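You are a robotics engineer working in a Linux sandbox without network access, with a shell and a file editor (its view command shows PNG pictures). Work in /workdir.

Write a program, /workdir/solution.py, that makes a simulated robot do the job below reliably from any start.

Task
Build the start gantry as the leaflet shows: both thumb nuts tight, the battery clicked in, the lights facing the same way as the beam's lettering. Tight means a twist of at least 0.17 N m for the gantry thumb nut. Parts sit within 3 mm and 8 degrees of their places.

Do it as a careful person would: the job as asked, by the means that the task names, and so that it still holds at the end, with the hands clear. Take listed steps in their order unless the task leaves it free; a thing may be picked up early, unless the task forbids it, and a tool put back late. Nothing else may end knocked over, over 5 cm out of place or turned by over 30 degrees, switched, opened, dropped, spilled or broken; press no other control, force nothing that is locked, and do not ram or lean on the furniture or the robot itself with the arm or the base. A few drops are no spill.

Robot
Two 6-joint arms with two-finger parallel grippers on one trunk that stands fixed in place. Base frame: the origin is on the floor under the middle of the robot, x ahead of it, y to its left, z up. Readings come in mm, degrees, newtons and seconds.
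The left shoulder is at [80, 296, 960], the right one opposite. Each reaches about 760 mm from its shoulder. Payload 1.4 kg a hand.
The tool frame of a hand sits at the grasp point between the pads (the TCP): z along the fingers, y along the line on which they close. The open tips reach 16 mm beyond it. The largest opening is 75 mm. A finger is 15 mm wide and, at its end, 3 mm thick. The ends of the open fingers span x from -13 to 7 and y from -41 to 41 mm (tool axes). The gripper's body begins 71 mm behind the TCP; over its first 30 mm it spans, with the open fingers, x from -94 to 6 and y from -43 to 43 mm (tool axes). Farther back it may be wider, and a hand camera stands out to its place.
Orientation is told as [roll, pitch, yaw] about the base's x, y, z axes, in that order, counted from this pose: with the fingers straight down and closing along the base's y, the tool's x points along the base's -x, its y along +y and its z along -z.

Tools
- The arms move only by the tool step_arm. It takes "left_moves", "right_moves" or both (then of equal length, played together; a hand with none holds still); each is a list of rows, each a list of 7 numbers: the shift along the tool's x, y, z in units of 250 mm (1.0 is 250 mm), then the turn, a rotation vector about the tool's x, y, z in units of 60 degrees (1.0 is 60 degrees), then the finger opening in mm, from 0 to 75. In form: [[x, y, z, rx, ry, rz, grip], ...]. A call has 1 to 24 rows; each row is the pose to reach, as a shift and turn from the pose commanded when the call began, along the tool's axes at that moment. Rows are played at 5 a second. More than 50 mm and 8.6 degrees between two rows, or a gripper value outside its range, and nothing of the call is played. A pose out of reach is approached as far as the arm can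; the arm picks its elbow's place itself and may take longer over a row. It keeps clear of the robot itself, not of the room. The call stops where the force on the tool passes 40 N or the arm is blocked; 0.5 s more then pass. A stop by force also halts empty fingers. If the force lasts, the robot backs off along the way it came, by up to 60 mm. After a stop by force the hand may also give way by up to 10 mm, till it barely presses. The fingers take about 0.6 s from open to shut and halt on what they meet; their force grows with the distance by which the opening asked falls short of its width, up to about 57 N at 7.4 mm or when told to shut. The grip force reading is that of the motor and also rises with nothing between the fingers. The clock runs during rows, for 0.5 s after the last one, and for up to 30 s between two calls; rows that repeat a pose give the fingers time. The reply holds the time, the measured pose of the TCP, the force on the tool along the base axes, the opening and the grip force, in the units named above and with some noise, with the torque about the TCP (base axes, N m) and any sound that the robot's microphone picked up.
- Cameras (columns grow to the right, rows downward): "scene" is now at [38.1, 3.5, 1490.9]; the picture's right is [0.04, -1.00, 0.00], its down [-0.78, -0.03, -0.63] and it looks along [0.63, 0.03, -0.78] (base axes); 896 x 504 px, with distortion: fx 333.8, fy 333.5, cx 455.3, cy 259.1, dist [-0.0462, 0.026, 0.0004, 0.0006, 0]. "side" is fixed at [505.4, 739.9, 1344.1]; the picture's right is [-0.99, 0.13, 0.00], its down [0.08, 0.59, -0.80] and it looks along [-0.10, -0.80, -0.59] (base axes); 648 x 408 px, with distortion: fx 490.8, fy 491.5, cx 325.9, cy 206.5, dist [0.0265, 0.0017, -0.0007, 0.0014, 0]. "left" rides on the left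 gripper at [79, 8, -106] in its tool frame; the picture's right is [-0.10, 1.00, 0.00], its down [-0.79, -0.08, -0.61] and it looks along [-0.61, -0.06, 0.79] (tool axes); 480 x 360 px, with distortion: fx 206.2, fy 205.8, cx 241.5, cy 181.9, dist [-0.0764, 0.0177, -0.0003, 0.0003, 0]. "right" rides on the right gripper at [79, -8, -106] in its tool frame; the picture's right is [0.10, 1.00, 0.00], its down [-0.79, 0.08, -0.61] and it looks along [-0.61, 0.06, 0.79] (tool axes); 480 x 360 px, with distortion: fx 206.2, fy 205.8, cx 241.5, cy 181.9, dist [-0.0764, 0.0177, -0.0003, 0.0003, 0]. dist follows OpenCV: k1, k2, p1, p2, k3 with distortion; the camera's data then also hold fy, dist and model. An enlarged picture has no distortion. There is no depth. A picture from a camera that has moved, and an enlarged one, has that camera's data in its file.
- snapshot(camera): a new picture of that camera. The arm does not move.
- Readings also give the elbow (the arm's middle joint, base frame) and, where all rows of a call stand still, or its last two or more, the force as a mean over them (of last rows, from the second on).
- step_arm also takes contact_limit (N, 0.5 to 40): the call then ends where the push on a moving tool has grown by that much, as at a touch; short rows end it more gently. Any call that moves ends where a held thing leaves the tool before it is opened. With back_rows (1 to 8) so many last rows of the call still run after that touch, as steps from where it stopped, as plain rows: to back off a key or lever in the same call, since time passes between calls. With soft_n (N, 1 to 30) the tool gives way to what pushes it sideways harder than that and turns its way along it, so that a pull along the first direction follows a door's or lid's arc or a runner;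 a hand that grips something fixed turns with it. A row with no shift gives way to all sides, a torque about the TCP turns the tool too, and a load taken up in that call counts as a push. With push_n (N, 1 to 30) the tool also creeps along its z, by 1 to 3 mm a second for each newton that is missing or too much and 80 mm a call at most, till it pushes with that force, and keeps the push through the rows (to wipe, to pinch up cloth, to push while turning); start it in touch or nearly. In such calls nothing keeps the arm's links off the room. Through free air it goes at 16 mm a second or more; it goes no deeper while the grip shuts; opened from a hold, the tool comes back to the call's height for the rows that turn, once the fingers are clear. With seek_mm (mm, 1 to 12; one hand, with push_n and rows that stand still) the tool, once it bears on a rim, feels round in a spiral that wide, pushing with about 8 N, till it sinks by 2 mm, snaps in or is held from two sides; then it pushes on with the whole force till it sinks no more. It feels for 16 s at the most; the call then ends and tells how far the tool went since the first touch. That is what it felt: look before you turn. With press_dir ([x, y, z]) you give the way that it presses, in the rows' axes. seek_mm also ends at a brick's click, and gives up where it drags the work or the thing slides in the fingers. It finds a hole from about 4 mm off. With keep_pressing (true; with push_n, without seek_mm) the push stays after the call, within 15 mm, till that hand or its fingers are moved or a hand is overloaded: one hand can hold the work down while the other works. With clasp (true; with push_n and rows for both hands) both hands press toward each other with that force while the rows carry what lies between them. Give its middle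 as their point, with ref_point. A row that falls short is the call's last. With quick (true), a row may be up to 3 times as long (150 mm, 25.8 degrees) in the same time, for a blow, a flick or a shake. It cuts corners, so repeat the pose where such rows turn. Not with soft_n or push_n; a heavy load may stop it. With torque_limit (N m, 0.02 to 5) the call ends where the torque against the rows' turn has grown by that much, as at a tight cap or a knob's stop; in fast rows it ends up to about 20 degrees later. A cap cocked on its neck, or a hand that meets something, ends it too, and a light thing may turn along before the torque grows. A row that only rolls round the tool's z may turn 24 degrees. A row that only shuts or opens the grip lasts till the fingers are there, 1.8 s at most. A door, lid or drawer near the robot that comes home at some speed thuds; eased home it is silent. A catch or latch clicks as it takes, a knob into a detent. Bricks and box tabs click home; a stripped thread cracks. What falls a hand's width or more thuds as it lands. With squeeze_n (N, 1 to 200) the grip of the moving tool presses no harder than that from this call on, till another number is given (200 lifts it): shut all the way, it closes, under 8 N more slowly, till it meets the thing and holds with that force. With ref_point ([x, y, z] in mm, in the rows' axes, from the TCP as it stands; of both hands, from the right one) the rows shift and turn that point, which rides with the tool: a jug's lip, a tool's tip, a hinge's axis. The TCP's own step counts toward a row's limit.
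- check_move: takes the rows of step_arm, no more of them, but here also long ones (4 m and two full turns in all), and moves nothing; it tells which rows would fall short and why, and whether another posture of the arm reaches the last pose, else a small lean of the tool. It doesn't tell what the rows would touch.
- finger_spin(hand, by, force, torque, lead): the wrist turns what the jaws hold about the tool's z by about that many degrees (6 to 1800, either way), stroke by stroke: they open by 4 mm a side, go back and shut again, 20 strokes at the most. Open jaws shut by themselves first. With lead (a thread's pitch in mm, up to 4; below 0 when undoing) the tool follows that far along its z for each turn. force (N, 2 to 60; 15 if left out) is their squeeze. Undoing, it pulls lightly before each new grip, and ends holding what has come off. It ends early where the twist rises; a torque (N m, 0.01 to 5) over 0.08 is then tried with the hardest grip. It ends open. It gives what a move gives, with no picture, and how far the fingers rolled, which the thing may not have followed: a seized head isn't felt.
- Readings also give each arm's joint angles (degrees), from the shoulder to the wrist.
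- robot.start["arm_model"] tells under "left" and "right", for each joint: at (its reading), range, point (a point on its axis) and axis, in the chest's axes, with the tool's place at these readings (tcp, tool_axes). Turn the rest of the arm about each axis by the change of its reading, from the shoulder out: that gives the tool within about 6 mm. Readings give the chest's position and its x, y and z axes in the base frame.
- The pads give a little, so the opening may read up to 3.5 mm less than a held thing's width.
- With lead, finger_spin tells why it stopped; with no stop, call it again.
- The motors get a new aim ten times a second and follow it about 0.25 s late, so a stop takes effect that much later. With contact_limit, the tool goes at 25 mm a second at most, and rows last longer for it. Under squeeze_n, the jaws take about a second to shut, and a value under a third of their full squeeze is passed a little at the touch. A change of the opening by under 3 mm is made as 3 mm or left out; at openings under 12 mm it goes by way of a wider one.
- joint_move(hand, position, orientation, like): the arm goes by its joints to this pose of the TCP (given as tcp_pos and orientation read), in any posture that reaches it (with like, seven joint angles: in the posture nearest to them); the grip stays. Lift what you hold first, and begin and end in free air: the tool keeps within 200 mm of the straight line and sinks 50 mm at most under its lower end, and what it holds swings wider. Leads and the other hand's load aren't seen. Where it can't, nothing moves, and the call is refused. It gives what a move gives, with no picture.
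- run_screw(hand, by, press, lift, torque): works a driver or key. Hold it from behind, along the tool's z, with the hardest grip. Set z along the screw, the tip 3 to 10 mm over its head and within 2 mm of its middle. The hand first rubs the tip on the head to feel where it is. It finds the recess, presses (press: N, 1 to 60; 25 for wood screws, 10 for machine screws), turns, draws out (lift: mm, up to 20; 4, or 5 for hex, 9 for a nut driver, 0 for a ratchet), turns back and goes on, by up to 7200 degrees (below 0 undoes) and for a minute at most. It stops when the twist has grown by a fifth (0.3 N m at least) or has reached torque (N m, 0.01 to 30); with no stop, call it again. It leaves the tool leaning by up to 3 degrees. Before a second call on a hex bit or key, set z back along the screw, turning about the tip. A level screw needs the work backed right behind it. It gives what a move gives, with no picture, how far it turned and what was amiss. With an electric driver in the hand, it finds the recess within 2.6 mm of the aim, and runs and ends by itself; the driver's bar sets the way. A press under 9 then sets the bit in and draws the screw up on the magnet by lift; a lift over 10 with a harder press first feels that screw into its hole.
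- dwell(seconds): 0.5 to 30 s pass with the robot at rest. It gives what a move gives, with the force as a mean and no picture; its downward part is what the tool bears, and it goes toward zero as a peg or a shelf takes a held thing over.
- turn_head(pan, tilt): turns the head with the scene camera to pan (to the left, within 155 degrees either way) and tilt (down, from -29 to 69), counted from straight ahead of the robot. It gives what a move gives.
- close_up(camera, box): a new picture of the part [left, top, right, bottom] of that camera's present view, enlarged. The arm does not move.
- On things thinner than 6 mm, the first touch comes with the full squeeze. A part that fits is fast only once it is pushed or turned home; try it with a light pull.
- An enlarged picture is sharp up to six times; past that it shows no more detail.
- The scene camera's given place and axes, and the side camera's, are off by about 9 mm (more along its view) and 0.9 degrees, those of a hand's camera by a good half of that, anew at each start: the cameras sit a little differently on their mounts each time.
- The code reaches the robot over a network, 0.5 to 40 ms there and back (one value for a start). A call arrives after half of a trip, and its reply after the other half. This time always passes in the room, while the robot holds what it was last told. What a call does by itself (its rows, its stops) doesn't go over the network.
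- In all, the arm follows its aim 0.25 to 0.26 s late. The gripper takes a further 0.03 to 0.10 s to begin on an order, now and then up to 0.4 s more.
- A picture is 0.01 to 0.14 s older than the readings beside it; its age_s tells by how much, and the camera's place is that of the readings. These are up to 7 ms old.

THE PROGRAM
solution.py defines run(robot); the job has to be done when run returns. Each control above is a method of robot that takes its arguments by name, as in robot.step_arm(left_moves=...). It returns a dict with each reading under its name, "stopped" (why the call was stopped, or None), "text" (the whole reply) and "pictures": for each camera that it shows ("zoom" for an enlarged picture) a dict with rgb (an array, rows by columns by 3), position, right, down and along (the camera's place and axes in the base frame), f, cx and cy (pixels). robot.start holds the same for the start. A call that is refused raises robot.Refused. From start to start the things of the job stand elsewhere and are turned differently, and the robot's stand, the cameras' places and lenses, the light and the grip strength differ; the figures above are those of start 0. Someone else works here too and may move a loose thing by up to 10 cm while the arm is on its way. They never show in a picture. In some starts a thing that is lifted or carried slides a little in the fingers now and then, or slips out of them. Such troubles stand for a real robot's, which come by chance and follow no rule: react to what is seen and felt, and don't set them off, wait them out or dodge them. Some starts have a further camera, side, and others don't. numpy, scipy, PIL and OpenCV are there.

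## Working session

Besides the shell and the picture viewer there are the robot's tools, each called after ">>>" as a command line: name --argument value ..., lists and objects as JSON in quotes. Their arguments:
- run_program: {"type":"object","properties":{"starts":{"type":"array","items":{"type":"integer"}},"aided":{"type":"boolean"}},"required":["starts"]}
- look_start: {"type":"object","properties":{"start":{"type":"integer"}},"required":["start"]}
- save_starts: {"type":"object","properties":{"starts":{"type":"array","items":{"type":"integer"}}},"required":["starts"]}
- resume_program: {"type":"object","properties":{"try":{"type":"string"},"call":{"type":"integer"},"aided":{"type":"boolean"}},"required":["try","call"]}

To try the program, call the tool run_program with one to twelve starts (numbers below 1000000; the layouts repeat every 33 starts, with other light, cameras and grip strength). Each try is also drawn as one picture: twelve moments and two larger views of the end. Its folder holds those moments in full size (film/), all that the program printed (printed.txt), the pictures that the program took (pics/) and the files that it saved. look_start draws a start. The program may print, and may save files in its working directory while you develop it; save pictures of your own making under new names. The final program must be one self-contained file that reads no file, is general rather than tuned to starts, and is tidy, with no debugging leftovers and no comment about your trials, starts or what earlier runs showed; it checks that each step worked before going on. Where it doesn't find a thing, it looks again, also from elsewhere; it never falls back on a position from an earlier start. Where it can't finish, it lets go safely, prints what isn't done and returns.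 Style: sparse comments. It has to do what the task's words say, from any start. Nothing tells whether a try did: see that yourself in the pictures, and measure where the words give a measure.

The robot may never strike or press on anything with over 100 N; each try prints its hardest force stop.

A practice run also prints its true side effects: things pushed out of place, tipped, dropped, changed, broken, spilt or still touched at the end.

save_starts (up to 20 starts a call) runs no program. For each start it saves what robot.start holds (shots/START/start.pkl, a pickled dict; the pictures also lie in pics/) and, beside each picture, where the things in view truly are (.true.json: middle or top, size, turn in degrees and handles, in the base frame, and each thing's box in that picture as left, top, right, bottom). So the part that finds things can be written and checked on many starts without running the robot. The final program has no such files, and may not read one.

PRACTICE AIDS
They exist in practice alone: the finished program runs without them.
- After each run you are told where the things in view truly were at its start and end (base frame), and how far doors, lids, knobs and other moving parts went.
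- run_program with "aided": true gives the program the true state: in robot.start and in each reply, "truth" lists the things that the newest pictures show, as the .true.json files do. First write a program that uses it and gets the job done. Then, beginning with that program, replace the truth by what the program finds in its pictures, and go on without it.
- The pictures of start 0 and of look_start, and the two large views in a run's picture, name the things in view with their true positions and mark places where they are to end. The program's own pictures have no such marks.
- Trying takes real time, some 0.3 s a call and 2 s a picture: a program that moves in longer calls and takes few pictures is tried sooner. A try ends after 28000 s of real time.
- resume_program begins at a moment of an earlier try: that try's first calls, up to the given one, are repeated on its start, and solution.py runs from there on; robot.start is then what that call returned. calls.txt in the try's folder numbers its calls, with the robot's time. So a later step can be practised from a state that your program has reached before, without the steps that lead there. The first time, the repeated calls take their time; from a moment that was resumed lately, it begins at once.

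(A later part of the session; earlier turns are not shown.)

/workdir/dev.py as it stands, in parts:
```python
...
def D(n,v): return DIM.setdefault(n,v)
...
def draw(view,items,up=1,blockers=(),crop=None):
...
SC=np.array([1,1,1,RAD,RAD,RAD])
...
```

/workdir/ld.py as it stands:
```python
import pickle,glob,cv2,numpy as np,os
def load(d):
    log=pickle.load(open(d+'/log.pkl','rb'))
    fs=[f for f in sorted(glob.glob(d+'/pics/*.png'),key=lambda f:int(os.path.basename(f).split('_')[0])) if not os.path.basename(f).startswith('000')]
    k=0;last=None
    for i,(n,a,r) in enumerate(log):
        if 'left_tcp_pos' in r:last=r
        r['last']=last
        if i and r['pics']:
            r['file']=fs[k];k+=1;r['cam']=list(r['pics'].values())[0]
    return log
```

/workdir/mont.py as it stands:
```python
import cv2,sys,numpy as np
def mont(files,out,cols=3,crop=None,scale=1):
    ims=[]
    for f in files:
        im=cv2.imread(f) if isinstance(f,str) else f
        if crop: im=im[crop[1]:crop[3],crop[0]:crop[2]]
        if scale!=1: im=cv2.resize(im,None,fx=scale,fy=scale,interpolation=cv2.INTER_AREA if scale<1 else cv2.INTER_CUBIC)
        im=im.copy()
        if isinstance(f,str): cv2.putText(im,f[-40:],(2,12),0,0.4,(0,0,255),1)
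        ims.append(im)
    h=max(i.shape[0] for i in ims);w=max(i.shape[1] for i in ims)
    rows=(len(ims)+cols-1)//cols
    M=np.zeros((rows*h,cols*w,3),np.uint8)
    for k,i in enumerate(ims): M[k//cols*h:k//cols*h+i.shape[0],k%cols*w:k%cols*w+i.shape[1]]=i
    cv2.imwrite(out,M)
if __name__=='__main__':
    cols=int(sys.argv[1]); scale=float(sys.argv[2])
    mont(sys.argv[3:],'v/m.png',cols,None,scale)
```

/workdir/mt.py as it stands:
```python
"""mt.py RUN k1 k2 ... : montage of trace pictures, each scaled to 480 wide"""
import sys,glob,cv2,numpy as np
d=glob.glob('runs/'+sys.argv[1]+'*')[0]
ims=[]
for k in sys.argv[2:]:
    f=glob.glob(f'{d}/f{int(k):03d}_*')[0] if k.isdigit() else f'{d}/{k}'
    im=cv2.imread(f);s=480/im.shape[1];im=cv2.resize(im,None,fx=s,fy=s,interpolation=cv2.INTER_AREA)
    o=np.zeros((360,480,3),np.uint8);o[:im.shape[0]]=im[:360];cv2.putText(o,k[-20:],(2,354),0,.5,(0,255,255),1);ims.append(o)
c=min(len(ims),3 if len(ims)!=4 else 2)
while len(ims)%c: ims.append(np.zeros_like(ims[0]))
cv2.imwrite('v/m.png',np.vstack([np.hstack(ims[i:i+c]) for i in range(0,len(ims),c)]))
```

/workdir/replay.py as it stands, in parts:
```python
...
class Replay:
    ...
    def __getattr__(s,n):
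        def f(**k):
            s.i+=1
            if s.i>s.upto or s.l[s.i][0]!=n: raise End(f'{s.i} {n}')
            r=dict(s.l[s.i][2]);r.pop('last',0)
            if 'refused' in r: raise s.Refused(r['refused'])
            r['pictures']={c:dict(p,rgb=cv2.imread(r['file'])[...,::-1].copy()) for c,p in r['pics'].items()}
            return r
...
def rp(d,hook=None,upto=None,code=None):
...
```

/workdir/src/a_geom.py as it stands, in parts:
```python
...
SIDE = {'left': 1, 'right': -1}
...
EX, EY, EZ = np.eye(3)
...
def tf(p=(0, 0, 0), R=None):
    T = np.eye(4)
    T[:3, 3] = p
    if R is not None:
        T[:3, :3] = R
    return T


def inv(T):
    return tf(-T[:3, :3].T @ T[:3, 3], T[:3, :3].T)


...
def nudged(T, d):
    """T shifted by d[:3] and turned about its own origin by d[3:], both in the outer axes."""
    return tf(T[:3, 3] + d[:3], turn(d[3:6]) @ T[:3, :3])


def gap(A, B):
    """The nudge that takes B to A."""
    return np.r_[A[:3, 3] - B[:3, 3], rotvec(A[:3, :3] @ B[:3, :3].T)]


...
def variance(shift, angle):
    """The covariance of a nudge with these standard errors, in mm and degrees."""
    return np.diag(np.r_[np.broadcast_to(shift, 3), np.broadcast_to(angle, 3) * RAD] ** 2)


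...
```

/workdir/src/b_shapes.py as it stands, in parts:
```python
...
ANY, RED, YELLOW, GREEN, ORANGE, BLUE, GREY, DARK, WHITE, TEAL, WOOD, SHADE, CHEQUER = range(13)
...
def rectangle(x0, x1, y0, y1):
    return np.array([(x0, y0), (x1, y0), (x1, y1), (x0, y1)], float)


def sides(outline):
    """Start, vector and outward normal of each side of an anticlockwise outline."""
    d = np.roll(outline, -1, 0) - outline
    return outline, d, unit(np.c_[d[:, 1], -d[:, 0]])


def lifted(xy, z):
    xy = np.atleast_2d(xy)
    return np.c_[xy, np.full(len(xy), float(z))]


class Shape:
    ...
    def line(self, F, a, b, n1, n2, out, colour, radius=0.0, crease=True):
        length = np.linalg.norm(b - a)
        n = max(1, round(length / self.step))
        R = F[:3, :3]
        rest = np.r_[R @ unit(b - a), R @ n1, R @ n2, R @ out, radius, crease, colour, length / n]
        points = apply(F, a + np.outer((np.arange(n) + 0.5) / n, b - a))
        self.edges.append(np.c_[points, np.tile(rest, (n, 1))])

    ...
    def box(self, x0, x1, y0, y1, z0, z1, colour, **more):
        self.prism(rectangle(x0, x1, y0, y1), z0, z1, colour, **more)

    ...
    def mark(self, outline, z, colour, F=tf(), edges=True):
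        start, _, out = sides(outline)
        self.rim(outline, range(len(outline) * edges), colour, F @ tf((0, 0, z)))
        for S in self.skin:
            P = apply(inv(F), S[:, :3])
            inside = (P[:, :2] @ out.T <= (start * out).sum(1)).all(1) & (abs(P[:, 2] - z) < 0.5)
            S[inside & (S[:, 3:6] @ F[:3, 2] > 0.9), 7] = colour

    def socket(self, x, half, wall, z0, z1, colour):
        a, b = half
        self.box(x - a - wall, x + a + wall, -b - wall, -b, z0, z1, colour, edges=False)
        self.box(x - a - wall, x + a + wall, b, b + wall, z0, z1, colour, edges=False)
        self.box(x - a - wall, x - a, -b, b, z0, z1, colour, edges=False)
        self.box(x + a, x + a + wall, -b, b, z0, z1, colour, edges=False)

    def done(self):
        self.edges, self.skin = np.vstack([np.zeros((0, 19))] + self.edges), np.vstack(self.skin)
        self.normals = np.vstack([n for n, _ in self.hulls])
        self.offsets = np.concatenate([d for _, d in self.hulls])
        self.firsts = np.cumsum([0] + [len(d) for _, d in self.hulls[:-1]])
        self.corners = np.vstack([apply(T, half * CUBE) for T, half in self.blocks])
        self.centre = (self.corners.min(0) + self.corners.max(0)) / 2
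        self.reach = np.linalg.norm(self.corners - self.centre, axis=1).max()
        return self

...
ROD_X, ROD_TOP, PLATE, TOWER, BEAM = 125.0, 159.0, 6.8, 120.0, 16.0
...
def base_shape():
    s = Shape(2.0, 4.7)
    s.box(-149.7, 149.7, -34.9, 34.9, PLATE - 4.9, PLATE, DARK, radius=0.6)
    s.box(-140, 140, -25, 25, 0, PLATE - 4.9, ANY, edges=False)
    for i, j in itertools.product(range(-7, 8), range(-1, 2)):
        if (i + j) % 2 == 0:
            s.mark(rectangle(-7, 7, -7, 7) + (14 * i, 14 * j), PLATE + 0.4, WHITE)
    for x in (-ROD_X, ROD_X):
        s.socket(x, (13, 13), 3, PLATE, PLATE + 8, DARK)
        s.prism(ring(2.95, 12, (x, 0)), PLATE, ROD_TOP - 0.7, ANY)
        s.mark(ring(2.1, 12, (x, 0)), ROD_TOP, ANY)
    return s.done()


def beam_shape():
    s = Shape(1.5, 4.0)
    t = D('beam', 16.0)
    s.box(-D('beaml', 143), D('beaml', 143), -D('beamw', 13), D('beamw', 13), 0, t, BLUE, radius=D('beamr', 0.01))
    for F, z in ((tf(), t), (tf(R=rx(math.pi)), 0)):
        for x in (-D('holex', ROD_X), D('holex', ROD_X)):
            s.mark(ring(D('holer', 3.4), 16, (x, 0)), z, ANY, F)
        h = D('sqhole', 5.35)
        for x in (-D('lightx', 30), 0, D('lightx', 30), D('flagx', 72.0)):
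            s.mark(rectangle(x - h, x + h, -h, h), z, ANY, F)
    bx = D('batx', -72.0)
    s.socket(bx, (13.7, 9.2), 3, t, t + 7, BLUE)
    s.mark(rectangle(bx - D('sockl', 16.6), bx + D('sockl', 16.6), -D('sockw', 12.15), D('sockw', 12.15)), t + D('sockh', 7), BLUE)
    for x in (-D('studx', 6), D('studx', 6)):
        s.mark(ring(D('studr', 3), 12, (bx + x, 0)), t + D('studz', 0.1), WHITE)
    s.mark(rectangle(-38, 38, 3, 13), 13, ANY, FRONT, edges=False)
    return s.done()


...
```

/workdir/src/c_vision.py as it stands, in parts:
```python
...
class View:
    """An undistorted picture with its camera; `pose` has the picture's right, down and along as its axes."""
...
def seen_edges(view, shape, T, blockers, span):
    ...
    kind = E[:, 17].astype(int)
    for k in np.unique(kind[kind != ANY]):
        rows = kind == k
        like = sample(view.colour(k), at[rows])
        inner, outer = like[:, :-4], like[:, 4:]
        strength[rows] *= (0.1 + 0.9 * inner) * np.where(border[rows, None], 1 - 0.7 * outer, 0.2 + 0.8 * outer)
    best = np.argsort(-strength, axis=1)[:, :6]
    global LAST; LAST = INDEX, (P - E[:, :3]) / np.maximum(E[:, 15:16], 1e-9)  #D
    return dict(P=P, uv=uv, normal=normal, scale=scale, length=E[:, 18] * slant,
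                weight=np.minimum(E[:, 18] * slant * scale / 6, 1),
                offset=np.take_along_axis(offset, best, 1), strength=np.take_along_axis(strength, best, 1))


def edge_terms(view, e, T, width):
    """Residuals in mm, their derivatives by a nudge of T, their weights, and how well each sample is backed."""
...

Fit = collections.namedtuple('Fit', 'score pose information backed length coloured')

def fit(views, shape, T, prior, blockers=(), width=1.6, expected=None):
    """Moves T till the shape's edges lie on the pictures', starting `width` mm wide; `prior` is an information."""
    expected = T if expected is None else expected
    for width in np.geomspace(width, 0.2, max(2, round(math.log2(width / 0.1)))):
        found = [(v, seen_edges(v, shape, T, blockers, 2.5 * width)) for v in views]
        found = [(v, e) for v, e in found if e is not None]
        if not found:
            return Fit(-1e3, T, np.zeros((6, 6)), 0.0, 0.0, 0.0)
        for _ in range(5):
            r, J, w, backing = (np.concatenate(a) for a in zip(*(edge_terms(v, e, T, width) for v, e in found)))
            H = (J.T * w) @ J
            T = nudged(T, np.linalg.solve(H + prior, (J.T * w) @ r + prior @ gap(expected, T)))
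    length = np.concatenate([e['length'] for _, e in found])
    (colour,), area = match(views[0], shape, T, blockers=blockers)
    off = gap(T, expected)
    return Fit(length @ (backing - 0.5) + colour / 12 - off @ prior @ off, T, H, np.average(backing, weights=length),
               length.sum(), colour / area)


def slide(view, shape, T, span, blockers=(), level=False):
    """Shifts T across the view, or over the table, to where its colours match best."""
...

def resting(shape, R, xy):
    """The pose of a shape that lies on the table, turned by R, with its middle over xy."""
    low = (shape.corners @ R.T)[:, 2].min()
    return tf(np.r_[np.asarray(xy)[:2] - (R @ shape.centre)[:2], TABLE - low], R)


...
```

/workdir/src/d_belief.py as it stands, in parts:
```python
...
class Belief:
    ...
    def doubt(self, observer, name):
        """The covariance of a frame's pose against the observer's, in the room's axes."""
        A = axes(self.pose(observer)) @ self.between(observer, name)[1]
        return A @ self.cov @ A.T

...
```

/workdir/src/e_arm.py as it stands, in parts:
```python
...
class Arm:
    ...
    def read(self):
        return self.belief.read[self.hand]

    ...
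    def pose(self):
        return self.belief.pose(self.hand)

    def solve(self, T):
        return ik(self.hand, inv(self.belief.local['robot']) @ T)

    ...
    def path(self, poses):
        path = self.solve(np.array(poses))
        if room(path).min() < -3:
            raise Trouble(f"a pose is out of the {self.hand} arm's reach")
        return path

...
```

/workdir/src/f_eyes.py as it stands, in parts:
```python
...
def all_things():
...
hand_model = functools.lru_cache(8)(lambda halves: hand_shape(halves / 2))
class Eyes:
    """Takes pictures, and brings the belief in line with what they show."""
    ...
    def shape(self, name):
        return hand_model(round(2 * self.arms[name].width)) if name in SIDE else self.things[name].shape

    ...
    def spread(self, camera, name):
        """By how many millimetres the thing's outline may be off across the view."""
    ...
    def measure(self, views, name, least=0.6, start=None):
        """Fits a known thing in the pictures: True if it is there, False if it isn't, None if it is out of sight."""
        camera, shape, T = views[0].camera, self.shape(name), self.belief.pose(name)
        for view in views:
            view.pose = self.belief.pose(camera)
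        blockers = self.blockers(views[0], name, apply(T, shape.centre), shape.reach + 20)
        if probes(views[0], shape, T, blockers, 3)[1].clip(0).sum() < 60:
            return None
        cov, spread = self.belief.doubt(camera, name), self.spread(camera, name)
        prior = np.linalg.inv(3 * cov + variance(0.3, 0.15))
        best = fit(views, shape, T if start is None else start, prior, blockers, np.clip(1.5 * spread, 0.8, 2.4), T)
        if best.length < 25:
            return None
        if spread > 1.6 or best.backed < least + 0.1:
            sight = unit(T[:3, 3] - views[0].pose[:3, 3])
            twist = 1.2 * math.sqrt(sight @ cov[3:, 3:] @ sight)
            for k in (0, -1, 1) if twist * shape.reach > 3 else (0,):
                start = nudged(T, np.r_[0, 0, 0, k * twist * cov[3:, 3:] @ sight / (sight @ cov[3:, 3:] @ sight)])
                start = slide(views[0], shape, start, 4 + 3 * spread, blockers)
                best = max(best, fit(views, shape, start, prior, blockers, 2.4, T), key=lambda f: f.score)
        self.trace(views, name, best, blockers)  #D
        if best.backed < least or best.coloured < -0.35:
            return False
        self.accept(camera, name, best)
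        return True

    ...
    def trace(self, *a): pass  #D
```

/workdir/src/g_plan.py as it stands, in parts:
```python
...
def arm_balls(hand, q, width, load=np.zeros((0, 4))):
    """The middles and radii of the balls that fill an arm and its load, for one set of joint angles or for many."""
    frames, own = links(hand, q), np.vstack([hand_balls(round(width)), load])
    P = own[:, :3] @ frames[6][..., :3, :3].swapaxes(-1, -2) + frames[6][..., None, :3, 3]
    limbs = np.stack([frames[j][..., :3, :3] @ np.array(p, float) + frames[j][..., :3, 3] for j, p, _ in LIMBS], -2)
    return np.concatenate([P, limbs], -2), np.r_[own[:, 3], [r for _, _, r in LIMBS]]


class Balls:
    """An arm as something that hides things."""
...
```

View /workdir/v/m.png

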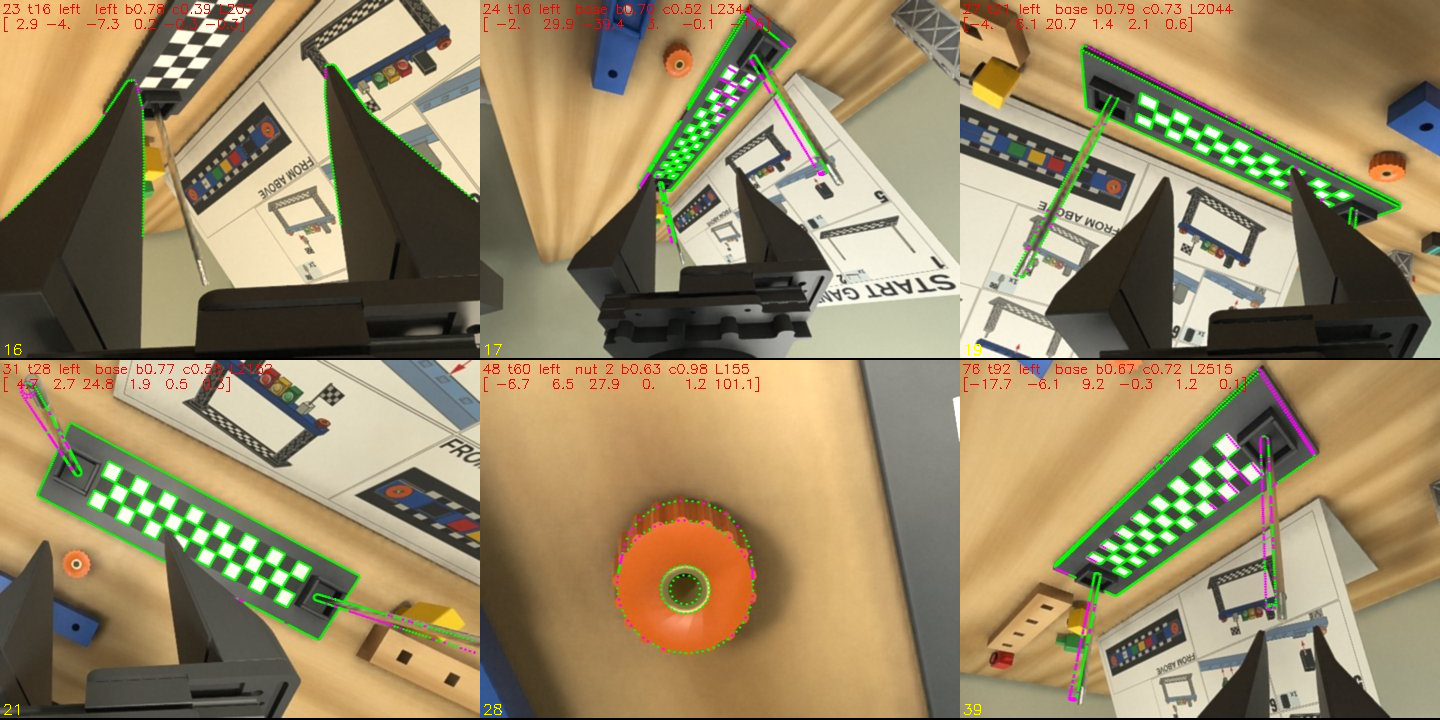

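```bash
cd /workdir
python3 - <<'E'
import re
def sub(f,a,b,n=1):
    s=open(f).read(); assert s.count(a)>=1,(f,a); open(f,'w').write(s.replace(a,b) if n==0 else s.replace(a,b,n))
f='src/b_shapes.py'
sub(f,"radius, crease, colour, length / n]","radius, crease, colour, length / n, len(self.edges)]")
sub(f,"np.zeros((0, 19))","np.zeros((0, 20))")
sub(f,"""        self.box(x + a, x + a + wall, -b, b, z0, z1, colour, edges=False)
""","""        self.box(x + a, x + a + wall, -b, b, z0, z1, colour, edges=False)
        start, d, out = (lifted(v, 0) for v in sides(rectangle(x - a - wall, x + a + wall, -b - wall, b + wall)))
        for i, corner in enumerate(start + z1 * EZ if edges else ()):
            self.line(tf(), corner, corner + d[i], out[i], EZ, out[i] + EZ, colour)
            self.line(tf(), corner - (z1 - z0) * EZ, corner, out[i], out[i - 1], out[i] + out[i - 1], colour)
""")
sub(f,"def socket(self, x, half, wall, z0, z1, colour):","def socket(self, x, half, wall, z0, z1, colour, edges=True):")
sub(f,"s.socket(x, (13, 13), 3, PLATE, PLATE + 8, DARK)","s.socket(x, (13, 13), 3, PLATE, PLATE + 8, DARK, edges=False)")
sub(f,"""    s.socket(bx, (13.7, 9.2), 3, t, t + 7, BLUE)
    s.mark(rectangle(bx - D('sockl', 16.6), bx + D('sockl', 16.6), -D('sockw', 12.15), D('sockw', 12.15)), t + D('sockh', 7), BLUE)
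""","""    s.socket(bx, (D('sockl', 13.6), D('sockw', 9.15)), 3, t, t + D('sockh', 7), BLUE)
""")
f='src/c_vision.py'
sub(f,"length=E[:, 18] * slant,\n","length=E[:, 18] * slant, line=E[:, 19].astype(int),\n")
sub(f,"""Fit = collections""",'''def normal_equations(found, T, width):
    """The information and the pull on T, and how well each sample is backed.

    All edges may seem a little too far out or in, and each line a little on its own; that much says nothing."""
    M, backings = np.zeros((8, 8)), []
    for view, e in found:
        residual, J, weight, backing = edge_terms(view, e, T, width)
        A = np.c_[J, np.hypot(0.35 / e['scale'], 0.08), residual]
        own = np.hypot(0.15 / e['scale'], 0.06)
        sums = np.array([np.bincount(e['line'], weight * own * column) for column in (*A.T, own)])
        M += (A.T * weight) @ A - sums[:8] / (1 + sums[8]) @ sums[:8].T
        backings.append(backing)
    M -= np.outer(M[6], M[6]) / (1 + M[6, 6])
    return M[:6, :6], M[:6, 7], np.concatenate(backings)


Fit = collections''')
sub(f,"""            r, J, w, backing = (np.concatenate(a) for a in zip(*(edge_terms(v, e, T, width) for v, e in found)))
            H = (J.T * w) @ J
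            T = nudged(T, np.linalg.solve(H + prior, (J.T * w) @ r + prior @ gap(expected, T)))
""","""            H, pull, backing = normal_equations(found, T, width)
            T = nudged(T, np.linalg.solve(H + prior, pull + prior @ gap(expected, T)))
""")
E
cat build.py; cat dev.py; cat t19.py | head -30; cat exp/e11.py
```

```text
import sys,re,glob,json,os
"""build.py [extra files]: dev build. build.py final: the tidy program."""
src=''.join(open(f).read() for f in sorted(glob.glob('/workdir/src/*.py')))
src=re.sub(r"D\('\w+', *(-?[\w.]+)\)",r'\1',src)
if sys.argv[1:]==['final']:
    src=''.join(l for l in src.splitlines(True) if not l.rstrip().endswith('#D'))
else:
    src+=open('/workdir/exp/devtools.py').read()+''.join(open(f).read() for f in sys.argv[1:])
open('/workdir/solution.py','w').write(src);compile(src,'solution.py','exec');print(src.count('\n'),'lines')
import pickle,glob,os,sys,json,time
DIM={}
def D(n,v): return DIM.setdefault(n,v)
for f in sorted(glob.glob('/workdir/src/*.py')): exec(compile(open(f).read(),f,'exec'))
from ld import load
from mont import mont
np.set_printoptions(precision=2,suppress=True,linewidth=200)
def campose(c):
    U,_,V=np.linalg.svd(np.array([c['right'],c['down'],c['along']]).T);return tf(c['position'],U@V)
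def mkview(r,pose=None):
    c=dict(r['cam']);c['rgb']=cv2.imread(r['file'])[...,::-1].copy()
    if 'dist' in c:
        K=np.array([[c['f'],0,c['cx']],[0,c['fy'],c['cy']],[0,0,1]]);K2=K.copy();K2[1,1]=c['f'];c['rgb']=cv2.undistort(c['rgb'],K,np.array(c['dist'],float),None,K2)
    return View(c,campose(c) if pose is None else pose,(195,158,104))
def draw(view,items,up=1,blockers=(),crop=None):
    im=np.clip(view.image[...,::-1],0,255).astype(np.uint8).copy()
    if up!=1: im=cv2.resize(im,None,fx=up,fy=up,interpolation=cv2.INTER_CUBIC)
    al=[]
    for shape,T in items:
        e=seen_edges(view,shape,T,blockers,.5)
        if e is None: continue
        b=edge_terms(view,e,T,.2)[3]
        for (u,v),k in zip((e['uv']+.5)*up-.5,b): cv2.circle(im,(int(u*16),int(v*16)),14,(0,255,0) if k>.5 else (255,0,255),-1,cv2.LINE_AA,4)
        al.append(e['uv']*up)
    if crop and al:
        al=np.vstack(al);c=(al.min(0)+al.max(0))/2;x=int(np.clip(c[0]-crop[0]/2,0,max(0,im.shape[1]-crop[0])));y=int(np.clip(c[1]-crop[1]/2,0,max(0,im.shape[0]-crop[1])));im=im[y:y+crop[1],x:x+crop[0]]
    return im
def shapes():
    return {'gantry base':base_shape(),'gantry beam':beam_shape(),'truss tower':tower_shape(),'gantry thumb nut':nut_shape(),'block battery':battery_shape(),'red start light':light_shape(RED),'yellow start light':light_shape(YELLOW),'green start light':light_shape(GREEN),'chequered flag':flag_shape()}
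def nearest_truth(r,th,name):
    v=campose(r['cam']);c=r['cam'];best=None
    for t in th:
        if t['name']==name:
            d=(t['centre']-v[:3,3])@v[:3,:3];e=np.hypot(d[0]/d[2]*c['f']+c['cx']-(448 if c['position'][2]>1400 else 240),d[1]/d[2]*c['f']+c['cy']-(252 if c['position'][2]>1400 else 180))
            if best is None or e<best[0]: best=(e,t)
    return best[1]
SC=np.array([1,1,1,RAD,RAD,RAD])
def spread(a,b): return np.linalg.inv(variance(a,b))
def dimfit(obs,keys,iters=4,widths=(1.2,.8,.5,.3,.2,.2),prior=1.0):
    """obs: list of dicts(views=[(view,maker)],T,belief,expected); makers build shapes from DIM."""
    d0=np.array([DIM[k] for k in keys],float);n=len(keys)
    for w in widths:
      for it in range(2):
        cache={}
        def get(mk):
            if mk not in cache:
                s=mk();ds=[]
                for k in keys:
                    DIM[k]+=1e-5;s2=mk();DIM[k]-=1e-5
                    ds.append((s2.edges[:,[0,1,2,15]]-s.edges[:,[0,1,2,15]])/1e-5 if len(s2.edges)==len(s.edges) else np.zeros((len(s.edges),4)))
                cache[mk]=(s,np.array(ds))
            return cache[mk]
        A=np.eye(n)/prior**2;b=(d0-np.array([DIM[k] for k in keys]))/prior**2;keep=[]
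        for o in obs:
            H=np.zeros((6+n,6+n));g=np.zeros(6+n);T=o['T'];bs=[]
            for v,mk in o['views']:
                s,ds=get(mk);e=seen_edges(v,s,T,o.get('blockers',()),2.5*w)
                if e is None: continue
                idx,bulge=LAST;r,J,wt,bk=edge_terms(v,e,T,w);bs.append(np.average(bk,weights=e['weight']))
                dP=(ds[:,idx,:3]+ds[:,idx,3:]*bulge)@T[:3,:3].T
                J=np.c_[J,(dP*J[:,:3]).sum(2).T];H+=(J.T*wt)@J;g+=(J.T*wt)@r
            o['b']=np.mean(bs) if bs else 0
            H[:6,:6]+=o['belief'];g[:6]+=o['belief']@gap(o['expected'],T);Hi=np.linalg.inv(H[:6,:6])
            A+=H[6:,6:]-H[6:,:6]@Hi@H[:6,6:];b+=g[6:]-H[6:,:6]@Hi@g[:6];keep.append((Hi,H[:6,6:],g[:6]))
        dd=np.linalg.solve(A,b)
        for k,x in zip(keys,dd): DIM[k]+=x
        for o,(Hi,B,g) in zip(obs,keep): o['T']=nudged(o['T'],Hi@(g-B@dd))
    print('  '.join(f'{k} {DIM[k]:.2f}({s:.2f})' for k,s in zip(keys,np.sqrt(np.diag(np.linalg.inv(A))))),'| backed',np.array([o['b'] for o in obs]))
from dev import *
from replay import rp
obs=[]
def hook(g):
    def tr(self,views,name,best,blockers,tried=()):
        if name=='base' and views[0].camera!=SCENE and best.backed>.72 and best.length>1200:
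            v=views[0];v.maps={};obs.append(dict(views=[(v,base_shape)],T=best.pose,expected=best.pose,belief=spread(5,2),blockers=[b for b in blockers if not hasattr(b[0],'radii')]))
    g['Eyes'].trace=tr
for d in ('runs/015_start7','runs/015_start9','runs/013_start31','runs/013_start27'): rp(d,hook)
print(len(obs));obs=obs[::2];base_shape()
dimfit(obs,['rodtop','plate','rodx','rodr','tipr','cham','sq','sqy','decal'],widths=(1.2,1.2,.8,.5,.3,.2),prior=2)
ims=[]
for o in obs:
    v=o['views'][0][0]
    for x in (-125,125):
        uv,dep=v.project(apply(o['T'],(x,0,155)))
        if v.holds(uv,20)[0] and v.f/dep[0]>1.3:
            im=draw(v,[(base_shape(),o['T'])],5,o['blockers']);u,w=(uv[0]*5).astype(int);ims.append(im[w-100:w+100,u-100:u+100])
mont(ims[:12],'v/m.png',6)
def run(robot):
    r = Log(robot); j = Builder(r); t0 = time.process_time()
    try: j.build()
    except Trouble as e: print('GAVE UP', e)
    except Exception: print(traceback.format_exc()[-600:])
    r.save(); print('cpu', round(time.process_time() - t0))
```

```bash
cd /workdir && python3 - <<'E'
def sub(f,a,b,n=1):
    s=open(f).read(); assert s.count(a)>=1,(f,a); open(f,'w').write(s.replace(a,b) if n==0 else s.replace(a,b,n))
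f='src/c_vision.py'
sub(f,'''def resting(shape''','''def track(views, shape, T, cov, spread, blockers, start=None):
    """The best fit of a shape that is expected at T, with that covariance and `spread` mm of doubt in its outline."""
    cov = 3 * cov + variance(0.3, 0.15)
    prior, random = np.linalg.inv(cov), np.random.default_rng(0)
    best = fit(views, shape, T if start is None else start, prior, blockers, np.clip(1.5 * spread, 0.8, 2.4), T)
    if best.length < 25:
        return best
    for k in range(int(np.clip(2 * spread, 1, 24))):
        if best.backed > (0.8 if spread > 6 else 0.7) and (k or spread < 1.6):
            break
        guess = nudged(best.pose if k % 2 else T, 0.5 * random.multivariate_normal(np.zeros(6), cov) * (k > 0))
        guess = slide(views[0], shape, guess, 4 + 3 * spread, blockers)
        best = max(best, fit(views, shape, guess, prior, blockers, 2.4, T), key=lambda f: f.score)
    off = gap(best.pose, T)
    if off @ prior @ off > 5:
        freer = fit(views, shape, best.pose, prior / 12, blockers, 1.6, T)
        best = freer if freer.backed > best.backed + 0.025 else best
    return best


def resting(shape''')
f='src/f_eyes.py'
s=open(f).read()
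a=s.index("        cov, spread = self.belief.doubt(camera, name), self.spread(camera, name)")
b=s.index("        self.trace(views, name, best, blockers)  #D")
s=s[:a]+"""        best = track(views, shape, T, self.belief.doubt(camera, name), self.spread(camera, name), blockers, start)
        if best.length < 25:
            return None
"""+s[b:]
open(f,'w').write(s)
E
cat > cap.py <<'E'
"""cap.py RUN..: captures the inputs of every Eyes.measure of old runs -> v/cap_RUN.pkl"""
import sys,pickle,numpy as np,glob,os
from replay import rp
for d in sys.argv[1:]:
    out=[]
    def hook(g):
        m=g['Eyes'].measure;V=g['View'].__init__
        def init(s,p,pose,wood): V(s,p,pose,wood);s.src=dict(file=p['file'],f=p['f'],cx=p['cx'],cy=p['cy'],wood=tuple(wood))
        g['View'].__init__=init
        def measure(s,views,name,least=.6,start=None):
            cam=views[0].camera;T=s.belief.pose(name);sh=s.shape(name)
            for v in views: v.pose=s.belief.pose(cam)
            rec=dict(name=name,cam=cam,T=T,cov=s.belief.doubt(cam,name),spread=s.spread(cam,name),start=start,views=[v.src for v in views],pose=views[0].pose,least=least,
              things={n:s.belief.pose(n) for n in s.known},parent={n:s.belief.parent[n] for n in s.known},hands={h:(s.belief.pose(h),a.q,a.width) for h,a in s.arms.items()},n=len(s.robot.log))
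            def tr(views,name,best,blockers,tried=()):
                s.k=getattr(s,'k',0)+1
                if not tried: rec.update(old=(best.pose,best.backed,best.coloured,best.length),k=s.k)
            s.trace=tr;r=m(s,views,name,least,start)
            if 'old' in rec: out.append(rec)
            return r
        def tr0(s,*a): s.k=getattr(s,'k',0)+1
        g['Eyes'].measure=measure;g['Eyes'].trace=tr0
    rp(d,hook);pickle.dump(out,open('v/cap_'+os.path.basename(d)+'.pkl','wb'));print(d,len(out))
E
ls runs | tr '\n' ' '; (timeout 550 python3 cap.py runs/016_start7 runs/016_start17 > v/cap1.txt 2>&1 &  timeout 550 python3 cap.py runs/016_start28 runs/016_start9 > v/cap2.txt 2>&1; wait); tail -n 3 v/cap1.txt v/cap2.txt
```

```text
001_start0 004_start0 005_start0 006_start0 007_start12 007_start31 008_start0 008_start21 009_start0 009_start21 010_start0 010_start12 010_start21 010_start31 011_start1 011_start2 012_start10 012_start11 012_start12 012_start13 012_start14 012_start18 012_start20 012_start24 012_start27 012_start3 012_start31 012_start6 013_start27 013_start31 014_start7 015_start17 015_start28 015_start7 015_start9 016_start17 016_start28 016_start7 016_start9 ==> v/cap1.txt <==

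cpu 0
runs/016_start17 0

==> v/cap2.txt <==

cpu 0
runs/016_start9 0
```

```bash
cd /workdir && cat v/cap1.txt | head -20; cat ld.py; python3 -c "
from ld import load
l=load('runs/016_start7');print([ (n,list(r['pics'].items())[0] if r.get('pics') else None, r.get('file')) for n,k,r in l[5:7]])"
```

```text
e 1238, in overview
    return self.picture(SCENE, [(x, y, TABLE) for x in (170, 850) for y in (-620, 560)])
           ~~~~~~~~~~~~^^^^^^^^^^^^^^^^^^^^^^^^^^^^^^^^^^^^^^^^^^^^^^^^^^^^^^^^^^^^^^^^^
  File "solution.py", line 1153, in picture
    view = View(self.robot.close_up(camera=camera.split()[0], box=box)['pictures']['zoom'], C, self.wood)
  File "/workdir/cap.py", line 8, in init
    def init(s,p,pose,wood): V(s,p,pose,wood);s.src=dict(file=p['file'],f=p['f'],cx=p['cx'],cy=p['cy'],wood=tuple(wood))
                                                              ~^^^^^^^^
KeyError: 'file'

cpu 0
runs/016_start7 0
e 1238, in overview
    return self.picture(SCENE, [(x, y, TABLE) for x in (170, 850) for y in (-620, 560)])
           ~~~~~~~~~~~~^^^^^^^^^^^^^^^^^^^^^^^^^^^^^^^^^^^^^^^^^^^^^^^^^^^^^^^^^^^^^^^^^
  File "solution.py", line 1153, in picture
    view = View(self.robot.close_up(camera=camera.split()[0], box=box)['pictures']['zoom'], C, self.wood)
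  File "/workdir/cap.py", line 8, in init
    def init(s,p,pose,wood): V(s,p,pose,wood);s.src=dict(file=p['file'],f=p['f'],cx=p['cx'],cy=p['cy'],wood=tuple(wood))
                                                              ~^^^^^^^^
import pickle,glob,cv2,numpy as np,os
def load(d):
    log=pickle.load(open(d+'/log.pkl','rb'))
    fs=[f for f in sorted(glob.glob(d+'/pics/*.png'),key=lambda f:int(os.path.basename(f).split('_')[0])) if not os.path.basename(f).startswith('000')]
    k=0;last=None
    for i,(n,a,r) in enumerate(log):
        if 'left_tcp_pos' in r:last=r
        r['last']=last
        if i and r['pics']:
            r['file']=fs[k];k+=1;r['cam']=list(r['pics'].values())[0]
    return log
[('close_up', ('zoom', {'position': array([3.2100e+01, 1.0000e-01, 1.4836e+03]), 'right': array([ 7.e-04, -1.e+00,  0.e+00]), 'down': array([-8.304e-01, -6.000e-04, -5.571e-01]), 'along': array([ 5.571e-01,  4.000e-04, -8.304e-01]), 'f': 526.6, 'cx': 426.2, 'cy': 205.3, 'age_s': 0.129}), 'runs/016_start7/pics/006_zoom.png'), ('close_up', ('zoom', {'position': array([3.2100e+01, 1.0000e-01, 1.4836e+03]), 'right': array([ 7.e-04, -1.e+00,  0.e+00]), 'down': array([-8.304e-01, -6.000e-04, -5.571e-01]), 'along': array([ 5.571e-01,  4.000e-04, -8.304e-01]), 'f': 641.9, 'cx': 436.4, 'cy': 298.1, 'age_s': 0.116}), 'runs/016_start7/pics/007_zoom.png')]
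```

```bash
cd /workdir && sed -i "s/dict(p,rgb=cv2.imread(r\['file'\])/dict(p,file=r['file'],rgb=cv2.imread(r['file'])/" replay.py && (timeout 550 python3 cap.py runs/016_start7 runs/016_start17 > v/cap1.txt 2>&1 &  timeout 550 python3 cap.py runs/016_start28 runs/016_start9 > v/cap2.txt 2>&1; wait); grep runs v/cap1.txt v/cap2.txt
cat > t21.py <<'E'
from dev import *
TH=all_things()
def views_of(r):
    return [View(dict(s,rgb=cv2.imread(s['file'])[...,::-1].copy()),r['pose'],s['wood']) for s in r['views']]
def shape_of(r,n): return hand_model(round(2*r['hands'][n][2])) if n in SIDE else TH[n].shape
def blockers_of(r):
    b=[(TH[n].shape,T) for n,T in r['things'].items() if n!=r['name'] and np.linalg.norm(T[:3,3]-r['T'][:3,3])<350]
    for h,(T,q,w) in r['hands'].items():
        if h!=r['name']: b.append((shape_of(r,h),T) if r['cam'].startswith(h) else (Balls(*arm_balls(h,q,w)),tf()))
    return b
def redo(r):
    v=views_of(r);b=blockers_of(r);t=time.time()
    f=track(v,shape_of(r,r['name']),r['T'],r['cov'],r['spread'],b,r['start'])
    sd=np.sqrt(np.diag(np.linalg.inv(f.information+np.linalg.inv(variance(1e3,1e3)))))/SC
    print(f"f{r['k']} {r['cam'][:5]} {r['name']} sp{r['spread']:.1f} old b{r['old'][1]:.2f} new b{f.backed:.2f} L{f.length:.0f} off {(gap(f.pose,r['T'])/SC).round(1)} sd {sd.round(1)} {time.time()-t:.1f}s")
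    return v,f,b
def caps(n): return pickle.load(open(f'v/cap_016_start{n}.pkl','rb'))
if __name__=='__main__':
    for n in (28,7,9,17):
        for r in caps(n):
            if r['name']=='base' and r['spread']>8: redo(r)
    for r in caps(7):
        if r['k'] in (243,244,245,247,249,251,256,260): redo(r)
E
python3 t21.py | sed -E 's/ +/ /g'
```

```text
v/cap1.txt:runs/016_start7 327
v/cap1.txt:runs/016_start17 162
v/cap2.txt:runs/016_start28 73
v/cap2.txt:runs/016_start9 128
f17 left base sp26.9 old b0.70 new b0.83 L2310 off [-10.6 39.5 -27.9 4.7 4.2 -0.3] sd [0.3 0.2 0.3 0.1 0.2 0.1] 0.2s
f23 right base sp34.0 old b0.82 new b0.82 L2380 off [-15.6 -16.2 -16.4 0.7 4.5 -3.7] sd [0.4 0.2 0.4 0.2 0.3 0.2] 0.2s
f18 left base sp27.8 old b0.82 new b0.82 L2325 off [ -6.6 -6.1 -14.6 1.3 1.9 -2.5] sd [0.5 0.2 0.5 0.2 0.3 0.2] 0.2s
f24 right base sp30.2 old b0.81 new b0.81 L2434 off [-12.4 -13.2 -13.3 -2.9 1.8 1.3] sd [0.2 0.2 0.3 0.3 0.3 0.2] 0.2s
f19 left base sp26.6 old b0.83 new b0.83 L2340 off [-10.3 -2.3 -2.6 -0.5 0.3 3.2] sd [0.5 0.2 0.4 0.2 0.2 0.2] 0.2s
f25 right base sp30.6 old b0.83 new b0.83 L2394 off [-3.5 -3.6 -4.3 0.8 0. -0. ] sd [0.5 0.3 0.5 0.2 0.2 0.2] 0.2s
f21 left base sp26.5 old b0.77 new b0.77 L2417 off [-2.3 2.3 -0.5 -1.9 0.5 1.7] sd [0.4 0.2 0.5 0.2 0.2 0.2] 2.4s
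f27 right base sp33.9 old b0.86 new b0.85 L2459 off [ -2.3 -13.9 -21. -2.3 2.8 0.4] sd [0.5 0.2 0.4 0.2 0.2 0.2] 0.2s
f243 left battery sp1.1 old b0.76 new b0.75 L223 off [ 0.2 -2.4 -7.7 -3.4 0.5 -0.3] sd [0.1 0.2 0.4 0.9 1. 0.3] 0.0s
f244 left battery sp0.7 old b0.83 new b0.82 L221 off [-8.5 -0.2 -2.2 -0. 6.6 -0.2] sd [0.4 0.1 0.2 0.2 0.8 0.6] 0.0s
f245 left beam sp1.5 old b0.88 new b0.87 L472 off [-0.3 1.6 -0.1 0.2 0.9 0.6] sd [1.6 0.2 0.2 0.1 0.5 0.6] 0.0s
f247 left beam sp1.3 old b0.84 new b0.83 L613 off [ 1. -0.3 0.9 -0. -2.4 0.9] sd [1.1 0.1 0.1 0.1 0.5 0.5] 0.1s
f249 left beam sp3.0 old b0.81 new b0.76 L577 off [-2.7 -0.5 -0.9 0.2 -1.6 0.5] sd [1.1 0.1 0.2 0.1 0.5 0.5] 0.1s
f251 left beam sp3.0 old b0.84 new b0.82 L583 off [-2.7 -1.5 -0.4 0. -1.8 -0.1] sd [1.1 0.1 0.2 0.1 0.5 0.5] 0.1s
f256 left beam sp1.2 old b0.83 new b0.64 L590 off [-0.3 -0.4 1.4 -0.1 0.3 -0.1] sd [1.2 0.1 0.2 0.1 0.6 0.5] 0.1s
f260 left beam sp1.6 old b0.83 new b0.66 L584 off [-2.3 -1.1 -0.4 -0.1 0.4 -0.4] sd [1.2 0.1 0.3 0.1 0.6 0.5] 0.2s
```

```bash
cd /workdir && cat > t22.py <<'E'
from t21 import *
ims=[]
for r in caps(7):
    if r['k'] in (241,242,243,249):
        v,f,b=redo(r); ims.append(draw(v[-1],[(shape_of(r,r['name']),f.pose)],1.5,b))
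mont(ims,'v/m.png',2)
E
python3 t22.py | sed -E 's/ +/ /g'
```

```text
f241 left battery sp0.7 old b0.78 new b0.78 L241 off [ 0.2 -0.1 0.5 0.3 0. 0.1] sd [0.1 0.3 1. 1.1 0.9 0.2] 0.0s
f242 left battery sp0.6 old b0.77 new b0.77 L241 off [-0.4 -0.2 1.1 0.2 0.2 -0. ] sd [0.1 0.2 0.4 0.8 0.7 0.2] 0.0s
f243 left battery sp1.1 old b0.76 new b0.75 L223 off [ 0.2 -2.4 -7.7 -3.4 0.5 -0.3] sd [0.1 0.2 0.4 0.9 1. 0.3] 0.0s
f249 left beam sp3.0 old b0.81 new b0.76 L577 off [-2.7 -0.5 -0.9 0.2 -1.6 0.5] sd [1.1 0.1 0.2 0.1 0.5 0.5] 0.1s
```

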